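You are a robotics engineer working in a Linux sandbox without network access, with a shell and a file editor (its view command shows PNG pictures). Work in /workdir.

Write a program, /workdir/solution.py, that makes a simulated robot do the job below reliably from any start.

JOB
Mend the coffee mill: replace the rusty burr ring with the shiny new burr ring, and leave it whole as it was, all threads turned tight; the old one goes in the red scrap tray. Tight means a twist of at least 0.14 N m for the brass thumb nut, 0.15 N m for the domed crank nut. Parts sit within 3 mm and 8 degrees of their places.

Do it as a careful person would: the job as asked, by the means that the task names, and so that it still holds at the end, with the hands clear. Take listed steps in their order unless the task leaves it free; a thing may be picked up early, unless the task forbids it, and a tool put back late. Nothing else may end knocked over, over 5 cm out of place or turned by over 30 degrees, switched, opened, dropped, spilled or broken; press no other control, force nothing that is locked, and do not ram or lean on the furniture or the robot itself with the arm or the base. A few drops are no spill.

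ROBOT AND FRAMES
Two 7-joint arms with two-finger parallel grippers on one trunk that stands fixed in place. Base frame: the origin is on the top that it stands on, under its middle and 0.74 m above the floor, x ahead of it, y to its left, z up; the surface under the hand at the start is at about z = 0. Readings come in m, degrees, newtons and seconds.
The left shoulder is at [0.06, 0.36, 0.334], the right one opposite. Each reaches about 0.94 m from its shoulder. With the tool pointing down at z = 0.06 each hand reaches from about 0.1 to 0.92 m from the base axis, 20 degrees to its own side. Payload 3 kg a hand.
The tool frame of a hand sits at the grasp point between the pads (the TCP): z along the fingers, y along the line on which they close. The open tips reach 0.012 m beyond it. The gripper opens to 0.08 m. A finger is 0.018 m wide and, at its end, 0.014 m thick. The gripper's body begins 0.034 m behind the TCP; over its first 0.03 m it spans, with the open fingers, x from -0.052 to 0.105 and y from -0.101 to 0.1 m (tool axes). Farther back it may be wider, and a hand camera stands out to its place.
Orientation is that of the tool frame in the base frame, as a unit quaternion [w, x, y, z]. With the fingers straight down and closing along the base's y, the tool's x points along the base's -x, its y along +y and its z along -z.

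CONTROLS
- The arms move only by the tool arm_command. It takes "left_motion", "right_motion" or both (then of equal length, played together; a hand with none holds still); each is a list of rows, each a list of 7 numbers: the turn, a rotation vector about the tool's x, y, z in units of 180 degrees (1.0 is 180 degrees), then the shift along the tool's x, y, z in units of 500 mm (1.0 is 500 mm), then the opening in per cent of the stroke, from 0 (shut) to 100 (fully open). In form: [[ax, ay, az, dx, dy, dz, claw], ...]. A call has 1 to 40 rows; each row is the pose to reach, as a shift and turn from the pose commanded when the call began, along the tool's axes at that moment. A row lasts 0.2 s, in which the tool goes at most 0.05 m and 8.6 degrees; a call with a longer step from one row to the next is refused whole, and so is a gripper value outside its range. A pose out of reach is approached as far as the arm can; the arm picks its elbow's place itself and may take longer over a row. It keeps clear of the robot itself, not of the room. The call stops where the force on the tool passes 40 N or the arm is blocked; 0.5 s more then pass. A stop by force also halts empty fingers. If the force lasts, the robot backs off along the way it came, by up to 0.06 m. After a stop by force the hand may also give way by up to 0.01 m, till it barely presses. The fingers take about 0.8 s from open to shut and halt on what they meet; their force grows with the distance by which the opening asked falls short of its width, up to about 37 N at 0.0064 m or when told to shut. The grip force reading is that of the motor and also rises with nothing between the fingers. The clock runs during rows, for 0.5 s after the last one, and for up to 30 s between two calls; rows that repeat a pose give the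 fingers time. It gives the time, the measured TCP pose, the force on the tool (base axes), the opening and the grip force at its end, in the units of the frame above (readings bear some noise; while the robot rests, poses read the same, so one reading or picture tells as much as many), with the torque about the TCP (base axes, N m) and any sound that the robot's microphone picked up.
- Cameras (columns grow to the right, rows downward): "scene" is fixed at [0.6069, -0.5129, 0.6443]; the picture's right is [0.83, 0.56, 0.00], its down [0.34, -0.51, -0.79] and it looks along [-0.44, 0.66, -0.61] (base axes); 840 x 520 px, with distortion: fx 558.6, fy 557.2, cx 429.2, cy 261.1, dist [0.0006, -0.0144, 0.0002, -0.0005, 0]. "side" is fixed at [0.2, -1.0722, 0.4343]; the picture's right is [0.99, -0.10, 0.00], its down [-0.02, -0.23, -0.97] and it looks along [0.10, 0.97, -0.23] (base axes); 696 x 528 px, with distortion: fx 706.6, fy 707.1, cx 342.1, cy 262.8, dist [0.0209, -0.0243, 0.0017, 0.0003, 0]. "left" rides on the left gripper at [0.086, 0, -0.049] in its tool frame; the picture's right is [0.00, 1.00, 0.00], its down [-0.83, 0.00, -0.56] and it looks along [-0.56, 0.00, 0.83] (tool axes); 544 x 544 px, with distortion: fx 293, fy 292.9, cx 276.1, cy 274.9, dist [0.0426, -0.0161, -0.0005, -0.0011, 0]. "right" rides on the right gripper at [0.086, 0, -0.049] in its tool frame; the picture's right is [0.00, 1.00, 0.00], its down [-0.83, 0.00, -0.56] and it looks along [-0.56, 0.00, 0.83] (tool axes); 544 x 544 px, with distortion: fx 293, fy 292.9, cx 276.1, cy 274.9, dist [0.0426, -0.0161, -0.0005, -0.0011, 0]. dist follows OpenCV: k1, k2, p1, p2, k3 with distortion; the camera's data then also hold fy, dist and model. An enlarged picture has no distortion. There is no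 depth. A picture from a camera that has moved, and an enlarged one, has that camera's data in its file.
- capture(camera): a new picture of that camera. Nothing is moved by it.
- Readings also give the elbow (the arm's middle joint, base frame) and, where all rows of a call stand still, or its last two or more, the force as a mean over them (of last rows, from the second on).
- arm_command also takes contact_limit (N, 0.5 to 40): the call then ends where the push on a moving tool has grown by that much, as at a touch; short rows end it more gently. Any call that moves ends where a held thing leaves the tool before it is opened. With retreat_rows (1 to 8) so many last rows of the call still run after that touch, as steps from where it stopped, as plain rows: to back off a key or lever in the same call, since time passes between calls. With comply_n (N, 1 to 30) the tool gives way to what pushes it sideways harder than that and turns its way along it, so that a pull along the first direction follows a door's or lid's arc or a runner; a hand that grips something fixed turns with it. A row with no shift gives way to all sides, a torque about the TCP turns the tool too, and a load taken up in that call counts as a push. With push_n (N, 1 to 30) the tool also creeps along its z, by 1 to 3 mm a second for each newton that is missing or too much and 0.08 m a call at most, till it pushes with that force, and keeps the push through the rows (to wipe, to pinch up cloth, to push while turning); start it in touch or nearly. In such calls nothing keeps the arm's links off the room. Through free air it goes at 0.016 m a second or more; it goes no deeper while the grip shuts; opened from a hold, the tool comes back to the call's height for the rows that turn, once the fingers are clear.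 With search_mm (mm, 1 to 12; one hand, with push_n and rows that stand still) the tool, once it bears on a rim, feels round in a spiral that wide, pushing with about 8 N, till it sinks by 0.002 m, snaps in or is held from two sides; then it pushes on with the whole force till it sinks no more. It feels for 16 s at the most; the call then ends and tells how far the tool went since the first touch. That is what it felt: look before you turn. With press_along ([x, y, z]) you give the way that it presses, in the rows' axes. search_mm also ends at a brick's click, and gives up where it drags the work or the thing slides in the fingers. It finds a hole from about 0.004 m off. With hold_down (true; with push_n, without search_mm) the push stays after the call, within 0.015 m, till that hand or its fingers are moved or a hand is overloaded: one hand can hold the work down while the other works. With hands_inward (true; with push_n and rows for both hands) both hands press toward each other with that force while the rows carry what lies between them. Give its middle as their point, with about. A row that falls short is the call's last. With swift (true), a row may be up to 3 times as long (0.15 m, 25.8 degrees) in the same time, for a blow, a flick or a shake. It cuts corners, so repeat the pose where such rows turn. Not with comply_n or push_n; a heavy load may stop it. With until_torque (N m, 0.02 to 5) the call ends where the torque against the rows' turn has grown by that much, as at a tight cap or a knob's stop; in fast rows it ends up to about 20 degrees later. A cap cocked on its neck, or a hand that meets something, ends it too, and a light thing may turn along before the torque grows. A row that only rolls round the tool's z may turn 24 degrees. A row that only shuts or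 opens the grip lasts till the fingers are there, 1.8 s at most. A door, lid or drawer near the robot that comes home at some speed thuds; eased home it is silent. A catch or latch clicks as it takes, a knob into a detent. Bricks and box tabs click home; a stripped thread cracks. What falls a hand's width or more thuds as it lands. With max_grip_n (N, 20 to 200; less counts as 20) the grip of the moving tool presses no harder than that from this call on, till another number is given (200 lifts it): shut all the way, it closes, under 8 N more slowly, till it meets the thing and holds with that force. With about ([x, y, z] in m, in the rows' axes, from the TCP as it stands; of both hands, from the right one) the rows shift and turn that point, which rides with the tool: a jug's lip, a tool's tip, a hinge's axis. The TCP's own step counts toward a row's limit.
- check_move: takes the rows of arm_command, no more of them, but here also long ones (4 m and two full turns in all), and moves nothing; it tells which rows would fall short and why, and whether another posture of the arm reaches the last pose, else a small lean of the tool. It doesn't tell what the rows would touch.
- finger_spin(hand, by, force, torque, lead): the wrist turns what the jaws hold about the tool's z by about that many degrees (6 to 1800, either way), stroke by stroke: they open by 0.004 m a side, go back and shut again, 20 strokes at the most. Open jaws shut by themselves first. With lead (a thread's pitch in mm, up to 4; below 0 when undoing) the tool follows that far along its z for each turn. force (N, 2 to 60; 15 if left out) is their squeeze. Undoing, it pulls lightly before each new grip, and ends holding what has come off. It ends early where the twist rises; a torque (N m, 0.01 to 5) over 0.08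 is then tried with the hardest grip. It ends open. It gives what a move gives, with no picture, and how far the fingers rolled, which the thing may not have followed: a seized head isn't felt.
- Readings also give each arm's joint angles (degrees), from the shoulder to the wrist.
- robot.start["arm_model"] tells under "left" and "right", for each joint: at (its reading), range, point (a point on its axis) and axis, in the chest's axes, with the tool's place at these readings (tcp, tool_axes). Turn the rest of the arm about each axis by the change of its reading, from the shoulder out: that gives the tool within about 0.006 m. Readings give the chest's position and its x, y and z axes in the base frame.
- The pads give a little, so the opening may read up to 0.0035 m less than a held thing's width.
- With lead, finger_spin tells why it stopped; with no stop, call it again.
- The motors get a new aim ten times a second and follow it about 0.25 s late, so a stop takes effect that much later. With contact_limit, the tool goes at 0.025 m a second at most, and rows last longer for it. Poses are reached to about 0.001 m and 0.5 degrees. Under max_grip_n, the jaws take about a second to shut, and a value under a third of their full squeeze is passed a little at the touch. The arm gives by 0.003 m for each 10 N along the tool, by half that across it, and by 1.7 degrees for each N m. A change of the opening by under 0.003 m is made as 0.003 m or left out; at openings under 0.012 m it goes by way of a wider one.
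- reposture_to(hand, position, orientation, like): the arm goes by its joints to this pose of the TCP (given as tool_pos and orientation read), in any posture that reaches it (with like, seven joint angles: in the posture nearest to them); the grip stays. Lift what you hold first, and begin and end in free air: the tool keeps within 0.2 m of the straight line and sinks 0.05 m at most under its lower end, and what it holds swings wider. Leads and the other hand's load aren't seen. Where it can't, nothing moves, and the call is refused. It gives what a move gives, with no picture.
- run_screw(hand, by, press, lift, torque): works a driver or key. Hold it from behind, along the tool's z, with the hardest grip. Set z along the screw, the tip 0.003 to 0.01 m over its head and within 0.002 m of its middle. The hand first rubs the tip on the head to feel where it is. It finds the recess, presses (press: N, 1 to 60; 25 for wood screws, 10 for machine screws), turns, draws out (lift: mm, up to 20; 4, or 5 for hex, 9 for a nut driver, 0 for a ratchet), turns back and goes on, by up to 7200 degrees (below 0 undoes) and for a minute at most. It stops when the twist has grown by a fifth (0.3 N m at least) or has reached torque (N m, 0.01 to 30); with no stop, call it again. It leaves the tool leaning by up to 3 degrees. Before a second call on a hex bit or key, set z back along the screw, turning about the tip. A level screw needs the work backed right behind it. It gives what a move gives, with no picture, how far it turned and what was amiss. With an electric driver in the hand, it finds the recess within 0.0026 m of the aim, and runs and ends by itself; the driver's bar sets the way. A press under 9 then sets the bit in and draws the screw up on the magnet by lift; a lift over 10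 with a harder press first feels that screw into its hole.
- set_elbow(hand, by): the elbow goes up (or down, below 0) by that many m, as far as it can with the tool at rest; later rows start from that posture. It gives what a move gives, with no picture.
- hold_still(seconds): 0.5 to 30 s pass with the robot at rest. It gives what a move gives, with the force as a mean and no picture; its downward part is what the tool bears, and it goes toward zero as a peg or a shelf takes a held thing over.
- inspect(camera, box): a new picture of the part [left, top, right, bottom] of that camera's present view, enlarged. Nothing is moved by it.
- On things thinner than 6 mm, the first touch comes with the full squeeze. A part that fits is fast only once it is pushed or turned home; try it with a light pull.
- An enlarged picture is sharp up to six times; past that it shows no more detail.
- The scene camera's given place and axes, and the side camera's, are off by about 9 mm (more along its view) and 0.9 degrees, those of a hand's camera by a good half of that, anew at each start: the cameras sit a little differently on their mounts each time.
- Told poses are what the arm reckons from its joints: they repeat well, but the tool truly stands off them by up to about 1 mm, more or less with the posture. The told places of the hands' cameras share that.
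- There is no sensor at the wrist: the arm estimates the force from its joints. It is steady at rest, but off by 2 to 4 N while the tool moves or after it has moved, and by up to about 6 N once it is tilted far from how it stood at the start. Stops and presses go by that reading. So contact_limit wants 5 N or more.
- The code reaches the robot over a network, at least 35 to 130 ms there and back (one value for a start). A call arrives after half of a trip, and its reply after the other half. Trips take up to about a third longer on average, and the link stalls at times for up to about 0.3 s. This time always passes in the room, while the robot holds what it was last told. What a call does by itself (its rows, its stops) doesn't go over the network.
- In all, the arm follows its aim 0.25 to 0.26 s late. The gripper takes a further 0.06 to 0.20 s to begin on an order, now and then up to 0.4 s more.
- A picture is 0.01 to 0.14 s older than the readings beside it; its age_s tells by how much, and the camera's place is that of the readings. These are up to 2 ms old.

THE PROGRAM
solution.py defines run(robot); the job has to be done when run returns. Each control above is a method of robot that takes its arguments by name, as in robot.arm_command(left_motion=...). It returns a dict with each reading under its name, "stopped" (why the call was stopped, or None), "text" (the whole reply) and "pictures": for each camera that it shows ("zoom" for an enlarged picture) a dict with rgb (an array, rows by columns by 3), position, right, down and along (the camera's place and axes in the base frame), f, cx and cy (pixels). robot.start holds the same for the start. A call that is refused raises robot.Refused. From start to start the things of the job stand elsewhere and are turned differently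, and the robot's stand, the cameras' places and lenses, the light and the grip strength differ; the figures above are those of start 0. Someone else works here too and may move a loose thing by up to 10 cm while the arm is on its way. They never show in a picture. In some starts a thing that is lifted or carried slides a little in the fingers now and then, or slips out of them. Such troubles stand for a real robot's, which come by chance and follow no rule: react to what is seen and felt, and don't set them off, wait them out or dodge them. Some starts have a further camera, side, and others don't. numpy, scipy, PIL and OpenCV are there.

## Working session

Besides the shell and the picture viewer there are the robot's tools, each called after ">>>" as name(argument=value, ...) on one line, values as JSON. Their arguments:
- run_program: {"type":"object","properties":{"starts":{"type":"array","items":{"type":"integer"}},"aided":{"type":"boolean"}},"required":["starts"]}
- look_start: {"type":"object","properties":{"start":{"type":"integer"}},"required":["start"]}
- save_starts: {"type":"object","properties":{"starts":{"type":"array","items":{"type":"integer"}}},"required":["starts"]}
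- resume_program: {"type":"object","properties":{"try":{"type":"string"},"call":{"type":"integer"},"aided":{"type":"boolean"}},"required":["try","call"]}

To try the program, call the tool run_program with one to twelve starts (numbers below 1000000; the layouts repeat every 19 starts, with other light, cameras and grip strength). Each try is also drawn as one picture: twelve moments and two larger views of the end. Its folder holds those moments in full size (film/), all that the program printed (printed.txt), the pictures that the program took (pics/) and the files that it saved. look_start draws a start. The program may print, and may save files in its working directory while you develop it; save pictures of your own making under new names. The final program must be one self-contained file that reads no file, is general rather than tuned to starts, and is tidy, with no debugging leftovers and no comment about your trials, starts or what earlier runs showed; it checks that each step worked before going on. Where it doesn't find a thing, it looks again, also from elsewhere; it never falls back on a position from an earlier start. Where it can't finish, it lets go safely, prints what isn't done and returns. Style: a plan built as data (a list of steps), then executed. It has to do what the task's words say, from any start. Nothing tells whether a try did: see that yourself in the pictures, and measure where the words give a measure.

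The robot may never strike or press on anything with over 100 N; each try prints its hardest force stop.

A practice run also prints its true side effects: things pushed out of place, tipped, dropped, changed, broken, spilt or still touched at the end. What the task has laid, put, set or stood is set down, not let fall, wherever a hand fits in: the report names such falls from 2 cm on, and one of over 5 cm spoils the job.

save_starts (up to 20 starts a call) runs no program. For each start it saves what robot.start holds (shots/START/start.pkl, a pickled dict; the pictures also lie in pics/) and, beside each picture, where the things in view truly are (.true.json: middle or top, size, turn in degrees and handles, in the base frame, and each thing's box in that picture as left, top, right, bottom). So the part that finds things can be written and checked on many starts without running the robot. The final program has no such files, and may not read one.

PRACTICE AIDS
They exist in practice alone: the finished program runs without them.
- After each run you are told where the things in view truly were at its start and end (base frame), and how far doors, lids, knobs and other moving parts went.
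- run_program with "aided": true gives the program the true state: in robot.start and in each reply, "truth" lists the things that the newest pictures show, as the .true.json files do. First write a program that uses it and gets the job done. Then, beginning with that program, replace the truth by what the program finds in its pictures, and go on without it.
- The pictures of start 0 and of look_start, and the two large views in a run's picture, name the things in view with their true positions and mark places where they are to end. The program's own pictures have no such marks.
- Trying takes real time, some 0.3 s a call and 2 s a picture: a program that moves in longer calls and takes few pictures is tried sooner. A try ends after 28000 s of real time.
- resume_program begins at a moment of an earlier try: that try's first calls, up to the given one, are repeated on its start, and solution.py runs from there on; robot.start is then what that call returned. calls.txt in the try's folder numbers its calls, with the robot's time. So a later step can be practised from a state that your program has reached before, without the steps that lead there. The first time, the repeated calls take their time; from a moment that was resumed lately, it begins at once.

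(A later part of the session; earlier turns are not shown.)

```bash
cd /workdir; ls dev; wc -l dev/a[0-9]*_*.py; cat dev/mock.py; cat dev/mk.sh; cat dev/mockall.sh
```

```text
a1_frames.py
a2_shapes.py
a3_sight.py
a4_search.py
a5_reach.py
a6_arm.py
a7_things.py
a8_worker.py
a9_mender.py
ana.py
brief.sh
dbg.py
dl.sh
drop.py
droptest.sh
ed.py
lib0.py
mk.sh
mkx.sh
mock.py
mockall.sh
mont.py
nut.sh
p1_geom.py
p2_arm.py
planmap.py
reachscan.py
res.py
sl.sh
slides.py
tw.py
v.py
vlib.py
x_lib.py
x_s3.py
   107 dev/a1_frames.py
   138 dev/a2_shapes.py
   155 dev/a3_sight.py
    98 dev/a4_search.py
   177 dev/a5_reach.py
   120 dev/a6_arm.py
   133 dev/a7_things.py
   374 dev/a8_worker.py
   736 dev/a9_mender.py
  2038 total
import sys,json,glob,pickle,time,os
os.environ['OMP_NUM_THREADS']='1'; os.environ['OPENBLAS_NUM_THREADS']='1'
exec(open('/workdir/dev/vlib.py').read())
def layout(s):
    T={}
    for f in glob.glob(f'/workdir/shots/{s}/pics/*.true.json'):
        for t in json.load(open(f))['things']: T.setdefault(t['name'],t)
    return {'coffee mill':tpose(T['coffee mill box']),'scrap tray':tpose(T['scrap']),'leaflet':tpose(T['leaflet'])@Pose((0,-0.0965,0)),'new burr ring':tpose(T['shiny new burr ring'])}
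class Mock:
    class Refused(Exception): pass
    def __init__(s,n):
        s.start=pickle.load(open(f'/workdir/shots/{n}/start.pkl','rb')); s.st=dict(s.start); s.t=0; s.W=0.02; s.pics=0
        s.K={h:Chain(s.start,h) for h in('left','right')}; s.q={h:np.radians(s.start[h+'_joint angles'])[None] for h in s.K}
        s.aim={h:Pose(*[x[0] for x in s.K[h].forward(s.q[h])[:2]]) for h in s.K}; s.minslack=99
    def reply(s,h,stop=None):
        P=s.aim[h]; x,y,z,w=Rotation.from_matrix(P.R).as_quat(); s.st.update({h+'_tool_pos':P.p,h+'_orientation':[w,x,y,z],h+'_joint angles':np.degrees(s.q[h][0]),'stopped':None,'text':stop or ''}); return s.st
    def arm_command(s,contact_limit=None,push_n=0,search_mm=0,press_along=0,**k):
        (key,rows),=k.items(); h=key[:-7]; a=s.aim[h]; assert 1<=len(rows)<=40
        for r in rows:
            P=a.nudged(np.r_[np.array(r[3:6])*.5,np.array(r[:3])*np.pi]); d=s.aim[h].inv()@P
            assert np.linalg.norm(d.p)<=0.05 and s.aim[h].angle_to(P)<=(24 if np.abs(np.r_[d.p[:2],d.R[:2,2]]).max()<1e-6 else 8.6),(d.p,s.aim[h].angle_to(P))
            q,ok=s.K[h].solve(P,s.q[h],15)
            if not ok[0]: print('     OUT OF REACH',P.p.round(3),round(P.yaw),np.degrees(s.q[h]).round()); return s.reply(h,'out of reach')
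            s.q[h]=q; s.aim[h]=P; s.t+=0.2; s.st[h+'_gripper_width']=r[6]*0.0008 or s.W
        s.t+=0.6; return s.reply(h)
    def check_move(s,**k): return {'text':''}
    def reposture_to(s,hand,position,orientation,like):
        w,x,y,z=orientation; s.aim[hand]=Pose(position,Rotation.from_quat([x,y,z,w]).as_matrix()); s.q[hand]=np.radians(like)[None]; s.t+=3.5; return s.reply(hand)
    def inspect(s,camera,box):
        assert min(box)>=0 and max(box)<=544; s.pics+=1
        c=s.aim[camera]@NOMINAL_MOUNT
        return {'pictures':{'zoom':dict(rgb=np.full((544,544,3),150,np.uint8),f=293,cx=272,cy=272,position=c.p,right=c.R[:,0],down=c.R[:,1],along=c.R[:,2])}}
def trial(n,L,verbose=False):
    R=Mock(n); g=globals(); merits=[]; parks=[]; rooms=[]; highs=[]
    def fake(views,shape,pose,*a,**k):
        for v in views: v.mount=Pose(NOMINAL_MOUNT.p,NOMINAL_MOUNT.R)
        return pose,0.7
    g['match']=fake; g['evidence']=lambda *a:0.7
    Mender.guesses=lambda s,t,*a:[L[t.name]]
    Mender.best_match=lambda s,t,v,gs,r:(gs[0],0.7)
    def close_on(s,part,grip,pose): R.W=grip.width; return _close(s,part,grip,pose)
    def travel(s,route):
        merits.append((round(float(route.merit),2),s.arm.side[0]+' '+cur[0]))
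        if verbose: print('    ',s.arm.side[0],cur[0],round(route.merit,2),route.path[-1].p.round(3),round(route.path[-1].yaw),np.degrees(route.posture).round())
        return _travel(s,route)
    def swing(s,goal,j):
        if s is M.arm and M.load: highs.append((cur[0],round(float(max(goal.p[2],s.aim.p[2])),2)))
        if s is M.arm: rooms.append((round(float(M.planner.swing_room(s.joints,j,M.balls(),M.scene.bulk())),3),round(float(M.planner.swing_room(s.joints,j,M.balls(),Shape())),3),cur[0]))
        return _swing(s,goal,j)
    Mender.close_on=close_on; Mender.travel=travel; Arm.swing=swing
    Arm.resists=lambda s,t:True
    yaws=iter([0,-9,3,-3,0]*3); Mender.confirm=lambda s,p,l:(_confirm(s,p,l),standing(0*UP,next(yaws) if p.name=='crank' else 0))[1]
    Mender.locate=lambda s,p,v,spot,r:Sighting(righted(p.pose),0.7,0.7)
    def turned(s,w):
        r=_turned(s,w); turns.append((w,round(float(r),2))); return r
    turns=[]; Mender.ease_if_turned=turned
    def eot(s,*a):
        r=_eot(s,*a)
        if verbose: print('       ease',a[0].name,len(a),round(float(r),2))
        return r
    Mender.ease_of_taking=eot
    M=Mender(R); cur=['']; t0=time.time()
    for words,action,name in PLAN:
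        cur[0]=f'{words.split()[0]} {name}'
        try: M.get_ready(); action(M,*[M.scene.things[name]] if name else [])
        except Trouble as e: print('FAIL',n,cur[0],e); __import__('traceback').print_exc(); break
        if name and action is Mender.lay_aside: parks.append(M.scene.things[name].pose.p[:2].round(2).tolist())
        if action is Mender.survey: M.bare&=(PLAN_GRID[...,1]>{6:-0.42,11:-0.42,17:-0.42,5:-0.46}.get(n,-0.56))
    print(n,f'sim {R.t:.0f}s cpu {time.time()-t0:.0f}s pics {R.pics} swings {len(merits)} left {sum(m[1][0]=="l" for m in merits)}',sorted(merits)[:3],min(rooms),turns,'\n     HIGH',[h for h in highs if h[1]>0.27],'\n     PARK',parks,flush=True); return M
_eot=Mender.ease_of_taking; _confirm=Mender.confirm; _turned=Mender.ease_if_turned; _close=Mender.close_on; _travel=Mender.travel; _swing=Arm.swing
if __name__=='__main__':
    for n in map(int,sys.argv[1].split(',')): trial(n,layout(n),len(sys.argv)>2)
#!/bin/bash
cd /workdir; cat dev/a[0-9]*_*.py > /tmp/final.py
if [ "$1" = final ]; then cp /tmp/final.py solution.py; else cat /tmp/final.py dev/dbg.py $1 > solution.py; fi; python3 -m py_compile solution.py; wc -l solution.py
cd /workdir; (python3 dev/mock.py 0,1,2,3,4,5,6,7,8,9 > /tmp/m1.txt 2>&1 &  python3 dev/mock.py 10,11,12,13,14,15,16,17,18 > /tmp/m2.txt 2>&1; wait); cat /tmp/m1.txt /tmp/m2.txt | cut -c1-330
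```

```bash
cd /workdir; cat dev/a9_mender.py
```

```text
# ---------------------------------------------------------------- handling the parts

# (drawback, turn of the hand for a second look) and (drawback, sideways shift at the top of the way in)
SIDE_LOOKS = ((0, 60), (0.02, -60), (0.3, 0))
SLANTS = [(1 + reach, reach * heading(way)) for reach in (0.09, 0.18) for way in range(0, 360, 45)]
TILTS = (-24, -12, 0, 15, 30, 42)
OVER_SPINDLE, CLEAR_OF_CUP = 0.2, 0.047
STROKE_GAP, RELEASE_GAP, APPROACH_GAP = 0.009, 0.014, 0.018
SWEEP_ROOM = FULL_OPENING - 0.012
TABLE_MIDDLE = vec(0.33, -0.02)
MILL_SIDES = np.concatenate([layer(rim(0.136, 0.136), z) for z in (0.005, 0.045, PLATE_TOP)])
MILL_CLEARANCE, SAME_PLACE, SAME_YAW = 0.008, 0.02, 15
TWIST_MARGIN = 1.3
AWKWARD, POOR = 0.3, -0.7
# For a part in the fingers: how far a picture may shift and turn it,
# and how much of that is taken for noise (the yaw's in m at its rim)
JUST_GRIPPED = np.array([[0.002, 0.0005, 0.001, 0.01, 0.15, 0.03], [0.0015, 1, 0.002, 1, 0.025, 1]])
CARRIED = np.array([[0, 0.0005, 0.004, 0.01, 0.15, 0.03], [0, 1, 0, 1, 0.04, 0.0015]])

# How the hand meets a seat: the part's pose there, its grip, the poses to look from and the sweep of a stroke
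Visit = namedtuple('Visit', 'seat grip looks sweep')
# How well an arm gets at a loose part with some grips
Taking = namedtuple('Taking', 'ease arm grips')


def upright(pose):
    return pose.tilt > 170


def table_options(place, spins, grips):
    """Ways to a loose part at a place; the choice is (spin, grip, looks)."""
    options = []
    for grip in grips:
        for spin in spins if grip.fits else (0,):
            down = place.spun(spin) @ grip.hold
            top, hover = down.at_height(TRAVEL_HEIGHT), down.raised(HOVER)
            for drawback, side in SIDE_LOOKS if upright(down) else [(0.1, 0)]:
                looks = [hover.spun(side)] * bool(side) + [hover]
                options.append((drawback + grip.drawback, [top.spun(side), *looks, down, top], (spin, grip, looks)))
            options += [(drawback + grip.drawback, [top.shifted(slant), hover, down], (spin, grip, [hover]))
                        for drawback, slant in SLANTS * (not on_mill(down.p))]
    return options


def above_seat(part, down):
    """The tool pose over `down` at which a part is clear of the mill."""
    return down.at_height(max(OVER_SPINDLE, down.p[2] + part.kind.entry + 0.01))


def attitude(part, inside):
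    """The most upright pose in which a hand that holds a part like this can put it on the table."""
    poses = [part.laid(R).raised(gap) for R in [np.eye(3)] + [tool(0 * UP, 0, tilt).R @ inside.R for tilt in TILTS]
             for gap in (0, 0.002, 0.004)]
    return min(poses, key=lambda pose: round(pose.tilt) + 360 * (not clears_ground(pose @ inside.inv())))


def makeshift_grips(part, sweeping=False):
    """Grips on a part as it lies, good for carrying it only.

    From the best of them it can be stood up; the skewed and off-centre ones get it away from what it lies against.
    In a sweeping grip the fingers come wide open, and one of them brings the part to the other.
    """
    pose, (_, handle, point), grips = part.pose, part.kind.fallen, []
    shape, handle, point = part.kind.shape.placed(pose), pose.out(handle.corners), pose.out(point)
    ground = shape.corners[:, 2].min()
    point[2] = max(point[2] + 0.004, ground + 0.016, handle[:, 2].max() - 0.022) + 0.005 * on_mill(point)
    yaws = (bearing(pose.R[:, 2]) if 20 < pose.tilt < 160 else pose.yaw) + np.arange(0, 360, 15)
    across = np.array([(handle - point) @ heading(yaw + 90) for yaw in yaws])
    widths = np.ptp(across, axis=1)
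    steady = widths < np.minimum(np.roll(widths, 1), np.roll(widths, -1)) + 0.0005
    for i, tilt, ahead, side in product(np.flatnonzero((steady | part.small) & (widths < SWEEP_ROOM)),
                                        (0, 42) if settled(pose) else TILTS, (0, -0.006, 0.006), (-1, 1) if sweeping else (0,)):
        slide = side * (SWEEP_ROOM - widths[i]) / 2
        down = tool(standing(point, yaws[i]).out((ahead, across[i].min() + widths[i] / 2 + slide, 0)), yaws[i], tilt)
        grip = Grip(pose.inv() @ down, widths[i], fits=False, slide=slide)
        balls = hand_balls(opening_for(grip))
        if clears_ground(down, ground) and (shape.distance(down.out(balls[:, :3])) > balls[:, 3]).all():
            left = attitude(part, grip.hold.inv()).tilt
            drawback = 0.1 + 0.5 * (left > max(30, pose.tilt - 61)) + left / 300 if steady[i] else 1.3
            grips.append(grip._replace(drawback=drawback + 0.35 * bool(ahead) + 0.2 * sweeping))
    return grips


def opening_for(*grips):
    """How wide the fingers come for the widest of some grips."""
    return min(max((grip.width + 2 * abs(grip.slide) for grip in grips), default=0) + APPROACH_GAP, FULL_OPENING)


class Handler(Finder):
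    """Takes parts up, turns nuts and puts parts down."""

    def mill_options(self, part, grips, undoing):
        """Ways to a part's seat; the choice is a visit with the seat in the mill's frame."""
        mill, thread, options = self.scene.mill.pose, part.kind.thread, []
        turns = [(spin, 0) for spin in part.kind.spins]
        if thread:
            turns = [(low, high - low) if undoing else (high, low - high) for low, high in thread.sectors]
        widest = max(abs(sweep) for _, sweep in turns)
        for (spin, sweep), grip in product(turns, grips):
            seat = (part.seat @ part.askew).spun(spin)
            down = mill @ seat.raised(thread.floor if thread else 0) @ grip.hold
            top, over = above_seat(part, down), Pose(mill.p + TRAVEL_HEIGHT * UP, down.R)
            way_out = [pose.spun(sweep) for pose in [down] + [top, over] * undoing]
            cramped = 0.9 * (1 - abs(sweep) / widest) + 0.5 * (abs(sweep) < 60) + 0.5 * (abs(sweep) < 30) if thread else 0
            for drawback, side in SIDE_LOOKS if upright(down) else [(0, 0)]:
                looks = [over.spun(side)] * bool(side) + [over]
                path = [*looks, top, down, *way_out]
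                options.append((drawback + grip.drawback + cramped, path, Visit(seat, grip, looks, sweep)))
        return options

    def visit(self, part, grips, undoing):
        """Measures where the mill is, and goes over a part's seat."""
        mill = self.scene.mill
        try:
            visit = self.begin(self.mill_options(part, grips, undoing), grips[0].width, [mill]).choice
        except NoWay:
            self.scene.awkward_poses.append(mill.pose)
            raise
        self.measure(mill, visit.looks)
        visit = visit._replace(seat=mill.pose @ visit.seat)
        if self.load:
            self.check_load()
        hold = self.load.inside.inv() if self.load else visit.grip.hold
        self.arm.insist(self.arm.go(above_seat(part, visit.seat @ hold)))
        return visit

    # ---- the fingers

    def holds(self, grip):
        width = self.arm.width
        return abs(width - grip.width) < 0.003 if grip.fits else 0.6 * grip.width < width < grip.width + 0.008

    def insist_on_load(self):
        if not self.holds(self.load.grip):
            raise Trouble(f'the {self.load.part.name} is not held as it was')

    def close_on(self, part, grip, pose):
        """Goes down round a part that has this pose and shuts the fingers on it."""
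        arm, down = self.arm, pose @ grip.hold
        opening = grip.width + STROKE_GAP if part.fitted and part.kind.thread else opening_for(grip)
        arm.insist(arm.go(down.at_height(max(arm.aim.p[2], down.p[2])), opening))
        arm.insist(arm.go(down.raised(min(HOVER, arm.aim.p[2] - down.p[2]))))
        arm.insist(arm.go(down, shift=0.005, rest=1, contact_limit=12))
        arm.insist(arm.grip(0))
        if not self.holds(grip):
            part.known = False
            raise Trouble(f'the fingers missed the {part.name}')

    def take_up(self, part, grip, pose):
        """Notes that the part, which has this pose, is now in the fingers."""
        inside = Pose((self.arm.pose.inv() @ pose).p, grip.hold.inv().R)
        inside.p[1] = grip.hold.inv().p[1] + grip.slide
        part.pose, part.fitted, part.rise, part.askew, part.met = None, False, 0.0, SQUARELY, True
        self.load = Load(part, grip, inside, inside)
        self.check_load(JUST_GRIPPED)

    def check_load(self, play=CARRIED):
        """Looks at the held part, and allows for how it has slid or tipped in the fingers."""
        arm, (part, grip, inside, seen), (freedom, noise) = self.arm, self.load, play
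        self.insist_on_load()
        view = arm.look((arm.pose @ inside).out(part.middle), 1.7 * part.radius + 0.03)
        pivot = standing(view.tool.p, bearing(view.tool.R[:, 1]) - 90)
        level = pivot.inv() @ view.tool
        shape, things = part.kind.shape.placed(level @ seen), self.scene.bulk()
        starts = [pivot.nudged([0, 0, -sunk, 0, tip, 0])
                  for sunk in np.arange(-0.001, 0.016, 0.002) for tip in ((0,) if part.small else (-0.09, 0, 0.09))]
        found, support = max((match([view], shape, start, freedom, 0.003, things) for start in starts),
                             key=lambda fit: fit[1] - 8 * abs(fit[0].p[2] - pivot.p[2]))
        change = pivot.inv() @ found
        if support > GOOD_MATCH:
            twist, noise = np.r_[change.p, rotvec(change.R)], np.r_[noise[:5], noise[5] / part.radius]
            sure = SQUARELY.nudged(twist * np.maximum(1 - noise ** 2 / (twist ** 2 + 1e-12), 0))
            self.load = Load(part, grip, level.inv() @ sure @ level @ inside, level.inv() @ change @ level @ seen)

    def distrust_grip(self):
        """Marks the present grip as good for carrying only."""
        self.load = self.load._replace(grip=self.load.grip._replace(width=self.arm.width, fits=False))

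    def shortfall(self, pose):
        """How far above a pose the held part stands."""
        return (self.arm.pose @ self.load.inside).p[2] - pose.p[2]

    def lower(self, pose):
        """Lowers the held part slowly to a pose, or till it bears on something."""
        arm, goal = self.arm, (pose @ self.load.inside.inv()).raised(-0.001)
        for limit in (9, 12):
            arm.go(goal, shift=0.0018, rest=1, contact_limit=limit)
            self.insist_on_load()
            if not arm.stopped or self.shortfall(pose) < 0.0015 or arm.force[2] > 7:
                break

    def let_go(self, gap):
        (part, grip, inside, _), self.load = self.load, None
        part.pose, part.known, part.astray = self.arm.pose @ inside, grip.fits, not grip.fits
        self.arm.grip(max(grip.width, self.arm.width) + gap)

    # ---- threads

    def on_axis(self, nut, start):
        """Where a stroke begins: on the axis that the hand is aimed along now, at the nut's present height."""
        return start.raised(nut.lift).shifted((self.arm.aim.p - start.p) * [1, 1, 0])

    def stroke(self, nut, now, start, steps):
        """Rows that open the fingers, go back to start, shut, and turn the nut by these steps."""
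        gap, begin = nut.kind.grips[0].width + STROKE_GAP, self.on_axis(nut, start)
        nut.rise = float(np.clip(nut.rise + PITCH * sum(steps) / 360, 0, THREAD_LENGTH))
        return ([(pose, gap) for pose in [now] + between(now, begin, ROW_SHIFT, ROW_ROLL)] +
                [(begin.spun(angle), 0) for angle in np.cumsum([0] + steps)])

    def play_strokes(self, nut, rows):
        """Runs strokes, and gives way to the nut if it draws the hand sideways."""
        arm = self.arm
        if not (arm.play(rows) and self.holds(nut.kind.grips[0])):
            self.scene.awkward_poses.append(self.scene.mill.pose)
            raise Trouble(f'the fingers lost the {nut.name}')
        drawn = (arm.pose.p - arm.aim.p) * [1, 1, 0]
        if np.linalg.norm(drawn) > 0.0015:
            arm.insist(arm.go(arm.aim.shifted(0.6 * drawn)))

    def spin(self, nut, start, sweep, turns):
        """Turns a free-running nut, stroke by stroke, and ends holding it."""
        arm, count = self.arm, int(np.ceil(abs(sweep) / ROW_ROLL))
        strokes, per_call = int(np.ceil(360 * turns / abs(sweep))), MAX_ROWS // (2 * count + 3)
        for first in range(0, strokes, per_call):
            rows = []
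            for _ in range(min(per_call, strokes - first)):
                rows += self.stroke(nut, rows[-1][0] if rows else arm.aim, start, [sweep / count] * count + [0])
            self.play_strokes(nut, rows)

    def unscrew(self, nut, start, sweep):
        """Undoes a nut till a light pull lifts it."""
        arm = self.arm
        for turns in [(THREAD_LENGTH - nut.rise) / PITCH + 0.6] + [0.7] * 4:
            self.spin(nut, start, sweep, turns)
            held = arm.aim
            arm.insist(arm.go(held.raised(0.004), shift=0.001, rest=2))
            if arm.sag > -0.002 and arm.force[2] > -7:
                return arm.insist(arm.go(held, rest=1))
            arm.insist(arm.go(held, shift=0.002))
        raise Trouble(f'the {nut.name} does not come off')

    def tighten(self, nut, start, sweep):
        """A slow stroke at the full squeeze, in which the pads slip once the nut is tight."""
        self.play_strokes(nut, self.stroke(nut, self.arm.aim, start, [-4.0] * int(min(abs(sweep), 44) / 4)))

    def screw_down(self, nut, start, sweep):
        """Runs a nut down its thread and tightens it till it withstands more than the twist that is asked for."""
        arm, gap = self.arm, nut.kind.grips[0].width + STROKE_GAP
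        arm.insist(arm.go(start.raised(nut.lift)))
        self.spin(nut, start, sweep, max(nut.rise / PITCH - 0.1, 0))
        for tries in range(12):
            for _ in range(2 if tries else 1):
                self.tighten(nut, start, sweep)
            middle = self.on_axis(nut, start).spun(np.clip(sweep / 2, -22, 0))
            arm.insist(arm.grip(gap) and arm.go(middle))
            tight = arm.resists(TWIST_MARGIN * nut.kind.thread.twist) or tries > 7 and 'no room' in (arm.stopped or '')
            arm.insist(arm.grip(gap) and arm.go(middle))
            if tight:
                self.tighten(nut, start, 20)
                return arm.insist(arm.grip(gap) and arm.go(self.on_axis(nut, start)))
        raise Trouble(f'the {nut.name} does not get tight')

    # ---- off the mill and onto it

    def take_off(self, part):
        arm = self.arm
        seat, grip, _, sweep = self.visit(part, part.kind.grips, True)
        self.close_on(part, grip, seat.raised(part.lift))
        if part.kind.thread:
            self.unscrew(part, seat @ grip.hold, sweep)
            seat = seat.shifted((arm.aim.p - seat.p) * [1, 1, 0])
        self.take_up(part, grip, seat.spun(sweep).raised(part.rise))
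        arm.insist(arm.go(arm.aim.raised(0.016), shift=0.002, contact_limit=14))
        arm.insist(arm.go(arm.aim.at_height(above_seat(part, seat @ grip.hold).p[2]), shift=0.008))

    def usable_grips(self, part):
        """The grips in which a part can be brought to its seat, each with its drawback there."""
        scene, grips = self.scene, []
< truncated lines 281-431 >
...self.placings(self.free_places(part))
        if part.kind is RING_KIND and not grip.fits and self.arm is self.right:
            things, grips = self.scene.bulk(), self.usable_grips(part)
            balls, ranked = hand_balls(opening_for(*grips)), []
            for drawback, path, place in [option for option in options if option[0] < 0.3]:
                ways = [way for way in table_options(righted(place), part.kind.spins, grips) if way[0] < 1]
                routes = self.planner.routes(ways, balls, things, things)
                ranked += [(drawback - route.merit, path, place) for route in routes[:1]]
            options += ranked
        self.set_down(options)

    def hand_over(self):
        """Puts down what is held in a makeshift way or by the left hand, and makes the right arm the working one."""
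        if self.load and (self.arm is self.left or not self.load.grip.fits):
            self.park()
        if self.arm is self.left:
            self.change_arms()

    # ---- parts that are hard to get at

    def mill_squeeze(self, shift, sweep):
        """How much room the mill would lack in a move, beside the things that it comes nearer to."""
        mill = self.scene.mill
        sides = [mill.pose.shifted(share * shift).spun(share * sweep).out(MILL_SIDES) for share in np.linspace(0, 1, 10)]
        gaps = self.in_the_way(mill).distance(np.array(sides))
        return MILL_CLEARANCE - gaps[gaps < gaps[0] - 0.001].min(initial=MILL_CLEARANCE)

    def carry_mill(self, choices):
        """Lifts the mill a little by its spindle, and moves it by the best of some (drawback, shift, sweep) choices."""
        arm, mill, options = self.arm, self.scene.mill, []
        for (drawback, shift, sweep), grip in product(choices, SPINDLE_GRIPS):
            down = mill.pose @ grip.hold
            there = down.shifted(shift).spun(sweep)
            path = [down.at_height(TRAVEL_HEIGHT), down, there, there.at_height(TRAVEL_HEIGHT)]
            options.append((drawback, path, (grip, shift, sweep)))
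        _, path, _, (grip, shift, sweep) = self.begin(options, opening_for(*SPINDLE_GRIPS), [mill])
        self.measure(mill, path[:1])
        self.close_on(mill, grip, mill.pose)
        held, lifted, self.way_out = arm.aim, arm.aim.raised(0.01), []
        way = between(lifted, lifted.shifted(shift).spun(sweep), 0.005, 3)
        done = arm.go(lifted, shift=0.002, rest=1) and arm.play([(pose, 0) for pose in way], contact_limit=12)
        arm.go(arm.aim.at_height(held.p[2]), shift=0.002, rest=1)
        mill.pose, mill.known = mill.pose.shifted((arm.pose.p - held.p) * [1, 1, 0]).spun(arm.pose.yaw - held.yaw), False
        arm.insist(arm.grip(opening_for(grip)))
        if not done:
            raise Trouble('the mill did not go all the way')
        self.find(mill)

    def return_mill(self, pose):
        """Brings the mill back to a pose, turning and shifting it in the order that leaves it room."""
        mill = self.scene.mill
        for _ in range(5):
            shift, sweep = pose.p - mill.pose.p, wrap(pose.yaw - mill.pose.yaw)
            moves = [(0, 0 * UP, sweep), (1, 0 * UP, sweep / 2)] * bool(abs(sweep) > SAME_YAW)
            moves += [(0.5, shift, 0)] * bool(np.linalg.norm(shift) > SAME_PLACE)
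            if not moves:
                return
            self.carry_mill([(drawback + 200 * self.mill_squeeze(*move), *move) for drawback, *move in moves])
        raise Trouble('the mill does not go back to its place')

    def make_way(self, part, ease):
        """Moves the mill off a part that is wedged beside it, if a hand then gets at it with more ease; tells whether it did."""
        mill, now, middle, choices = self.scene.mill, self.scene.mill.pose, part.pose.out([part.middle]), []
        if BOX.distance(now.into(middle))[0] > 0.11 or on_mill(middle[0]) or self.scene.mill_berth:
            return False
        shifts = [reach * heading(way) for way, reach in product(range(0, 360, 30), (0.05, 0.09))
                  if self.mill_squeeze(reach * heading(way), 0) < 0.003]
        for shift in sorted(shifts, key=lambda shift: -BOX.distance(now.into(middle - shift))[0])[:4]:
            mill.pose = now.shifted(shift)
            choices += [(-taking.ease, shift, 0) for taking in self.takings(part)[:1] if taking.ease > ease + 0.3]
        mill.pose = now
        if choices:
            self.scene.mill_berth = now
            self.carry_mill(choices)
        return bool(choices)

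    def put_mill_back(self):
        if self.scene.mill_berth:
            self.return_mill(self.scene.mill_berth)
            self.scene.mill_berth = None

    def takings(self, part):
        """Ways to get hold of a part as it lies, best first; the search ends at a handy one."""
        takings = []
        for sweeping in (False, True):
            grips = makeshift_grips(part, sweeping)
            grips += [grip._replace(drawback=0) for grip in part.kind.grips if settled(part.pose) and not sweeping]
            for arm, planner, drawback in ((self.right, self.planner, 0), (self.left, Planner(self.left.chain), 0.15)):
                if all(taking.ease <= AWKWARD for taking in takings):
                    takings.append(Taking(self.ease_of_taking(part, grips, planner) - drawback, arm, grips))
        return sorted((taking for taking in takings if taking.ease > HOPELESS), key=lambda taking: -taking.ease)

    def shift(self, part):
        """Moves a part to a handy place and stands it more upright; after a vain try it goes about that in another way."""
        takings = self.takings(part)
        ease = takings[0].ease if takings else HOPELESS
        if ease < (AWKWARD if part.vain_shifts > 1 else POOR) and self.make_way(part, ease):
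            return self.find(part)
        if not takings:
            part.known = False
            raise NoWay(f'no hand can get at the {part.name}')
        _, arm, grips = takings[part.vain_shifts % len(takings)]
        part.shifts, part.vain_shifts = part.shifts + 1, part.vain_shifts + 1
        if arm is self.left:
            self.change_arms()
            if arm.mount is NOMINAL_MOUNT:
                self.calibrate()
        self.pick_up(part, grips)
        part.vain_shifts = 0
        self.park()
        self.hand_over()
        self.put_mill_back()

    def fetch(self, part, grips):
        """Takes a part in one of these grips from wherever and however it lies, unless it turns out to be on the mill."""
        for _ in range(6):
            if not part.known:
                self.find(part)
            if part.fitted:
                return self.put_mill_back()
            ready = settled(part.pose) and not self.scene.mill_berth
            if ready and self.ease_of_taking(part, grips) > (AWKWARD if part.shifts < 3 else HOPELESS):
                return self.pick_up(part, grips)
            self.shift(part)
        raise Trouble(f'the {part.name} can not be taken')


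# ---------------------------------------------------------------- the steps of the job

SQUARE, HANDY_MILL = 2.5, 1.0
# (drawback, shift, sweep)
MILL_MOVES = ([(0.4 + 0.001 * abs(sweep), 0 * UP, sweep) for sweep in range(-90, 91, 15) if sweep] +
              [(0.55, 0.04 * heading(way), 0) for way in range(0, 360, 45)])


class Mender(Handler):
    """Each step goes on from whatever state its part is in, so that it can be tried again."""

    def get_ready(self):
        """Sees to it that the right arm is at work, that the mill's place is known and that no fallen part lies on it."""
        self.hand_over()
        if self.scene.mill_home and not self.scene.mill.known:
            self.find(self.scene.mill)
        for part in self.scene.parts:
            fallen = part.known and not part.fitted and not self.load and on_mill(part.pose.p)
            if fallen and part.shifts < 4 and self.ease_of_taking(part, makeshift_grips(part)) > AWKWARD:
                self.shift(part)

    def lay_aside(self, part):
        self.make_handy(part)
        if not (part.fitted or part.known or self.load):
            self.find(part)
        if part.fitted:
            self.take_off(part)
        if self.load:
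            self.park()

    def scrap(self, part):
        scene = self.scene
        if not (self.load and scene.tray.known):
            self.find(scene.tray)
        if not (part.fitted or self.load):
            self.find(part)
            if scene.in_tray(part.pose.out(part.middle)):
                return
            self.fetch(part, part.kind.grips)
        if part.fitted:
            self.take_off(part)
        self.set_down(self.placings([scene.tray.pose.out(vec(x, 0, TRAY_FLOOR)) for x in (0, 0.02, -0.02)], 0.6), scene.tray)

    def refit(self, part):
        thread = part.kind.thread
        self.make_handy(part)
        if not (part.fitted or self.load):
            self.fetch(part, self.usable_grips(part))
        if part.fitted and part.rise and not thread:
            self.take_off(part)
        if self.load:
            visit = self.insert(part)
        else:
            visit = self.visit(part, part.kind.grips, False)
            if thread:
                self.close_on(part, visit.grip, visit.seat.raised(part.lift))
        if thread:
            self.screw_down(part, visit.seat @ visit.grip.hold, visit.sweep)
        self.confirm(part, visit.looks[::-1])

    def square_up(self, crank, lead=0.0):
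        """Turns the crank by its knob to the middle of its play on the spindle, or `lead` degrees past that."""
        arm, mill, options = self.arm, self.scene.mill, []
        for grip, (drawback, side) in product(KNOB_GRIPS, SIDE_LOOKS):
            down = mill.pose @ crank.seat @ grip.hold
            looks = [Pose(mill.pose.p + TRAVEL_HEIGHT * UP, down.R).spun(spin) for spin in (side, 0)]
            options.append((drawback + grip.drawback, [*looks, down.at_height(TRAVEL_HEIGHT), down], (grip, looks)))
        grip, looks = self.begin(options, opening_for(*KNOB_GRIPS), [mill]).choice
        for _ in range(3):
            yaw = self.confirm(crank, looks).yaw
            if abs(yaw - lead) < SQUARE:
                return
            self.close_on(crank, grip, mill.pose @ crank.seat.spun(yaw))
            arm.insist(arm.go(mill.pose @ crank.seat.spun(lead) @ grip.hold, shift=0.001, rest=2))
            arm.insist(arm.grip(opening_for(grip)))
        raise Trouble(f'the {crank.name} does not stay square')

    def ease_if_moved(self, shift, sweep):
        """The merit of the worst way to the thumb nuts and the ring, were the mill shifted and turned by so much."""
        scene, mill = self.scene, self.scene.mill
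        if self.mill_squeeze(shift, sweep) > 0:
            return HOPELESS
        now, mill.pose = mill.pose, mill.pose.shifted(shift).spun(sweep)
        merits = [self.ease(self.mill_options(part, part.kind.grips, True), part.kind.grips[0].width, [mill])
                  for part in scene.parts if part.kind is THUMB_NUT_KIND or part.kind is RING_KIND]
        mishaps = sum(mill.pose.angle_to(pose) < SAME_YAW and level_gap(mill.pose.p, pose.p) < SAME_PLACE
                      for pose in scene.awkward_poses)
        mill.pose = now
        return min(merits) - 0.5 * mishaps

    def make_handy(self, part):
        """Ahead of the work on a thumb nut, turns or shifts the mill if the hand has too little room as it stands."""
        for _ in range(3 if part.kind is THUMB_NUT_KIND and not self.load else 0):
            ease = self.ease_if_moved(0 * UP, 0)
            choices = [(drawback - self.ease_if_moved(*move), *move) for drawback, *move in MILL_MOVES if ease < HANDY_MILL]
            better = [choice for choice in choices if -choice[0] > ease]
            if not better:
                return
            self.carry_mill(better)

    def restore_mill(self):
        self.return_mill(self.scene.mill_home)

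    # ---- when a step has gone wrong

    def recover(self):
        """Finds out whether the fingers still hold their load, gets the hand up and looks at what stood near it."""
        arm, low = self.arm, self.arm.pose.p[2] < 0.13
        if self.load:
            arm.grip(0)
            part, grip, inside, _ = self.load
            if arm.width < 0.6 * grip.width:
                part.pose, part.known, part.astray, self.load = arm.pose @ inside, False, True, None
            elif not self.holds(grip):
                self.distrust_grip()
        if not self.load and arm.width > 0.002:
            arm.grip(arm.width + STROKE_GAP)
        near = [thing for thing in self.scene.loose if low and thing.met and level_gap(thing.pose.p, arm.pose.p) < 0.15]
        arm.go(arm.aim.raised(0.02), shift=0.004)
        with suppress(Trouble):
            self.rise()
        for thing in near:
            with suppress(Trouble):
                self.find(thing)

    def withdraw(self):
        """Puts down what the fingers hold and lifts the hand clear."""
        for _ in range(4):
            try:
                if self.load:
                    self.park()
                return self.rise(0.36)
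            except (Trouble, self.arm.robot.Refused):
                self.recover()


# ---------------------------------------------------------------- the plan

# (what the step does, how, the part that it is done to)
PLAN = [
    ('find the things', Mender.survey, None),
    ('take off the {}', Mender.lay_aside, 'domed nut'),
    ('take off the {}', Mender.lay_aside, 'crank'),
    ('take off the {}', Mender.lay_aside, 'first thumb nut'),
    ('take off the {}', Mender.lay_aside, 'second thumb nut'),
    ('take off the {}', Mender.lay_aside, 'hopper'),
    ('put the {} in the tray', Mender.scrap, 'rusty burr ring'),
    ('fit the {}', Mender.refit, 'new burr ring'),
    ('fit the {}', Mender.refit, 'hopper'),
    ('screw on the {}', Mender.refit, 'first thumb nut'),
    ('screw on the {}', Mender.refit, 'second thumb nut'),
    ('stand the mill as it stood', Mender.restore_mill, None),
    ('fit the {}', Mender.refit, 'crank'),
    ('screw on the {}', Mender.refit, 'domed nut'),
    ('turn the {} back', partial(Mender.square_up, lead=3), 'crank'),
    ('tighten the {}', Mender.refit, 'domed nut'),
    ('square up the {}', Mender.square_up, 'crank'),
    ('see that the {} is in the tray', Mender.scrap, 'rusty burr ring'),
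]
ATTEMPTS = 8


def run(robot):
    mender = Mender(robot)
    for index, (words, action, name) in enumerate(PLAN):
        for _ in range(ATTEMPTS):
            try:
                mender.get_ready()
                action(mender, *[mender.scene.things[name]] if name else [])
                break
            except (Trouble, robot.Refused) as trouble:
                print(f'To {words.format(name)}: {trouble}')
                mender.recover()
        else:
            mender.withdraw()
            print('Not done:', '; '.join(words.format(name) for words, _, name in PLAN[index:]))
            return
    mender.withdraw()
    print('The mill is mended.')
```

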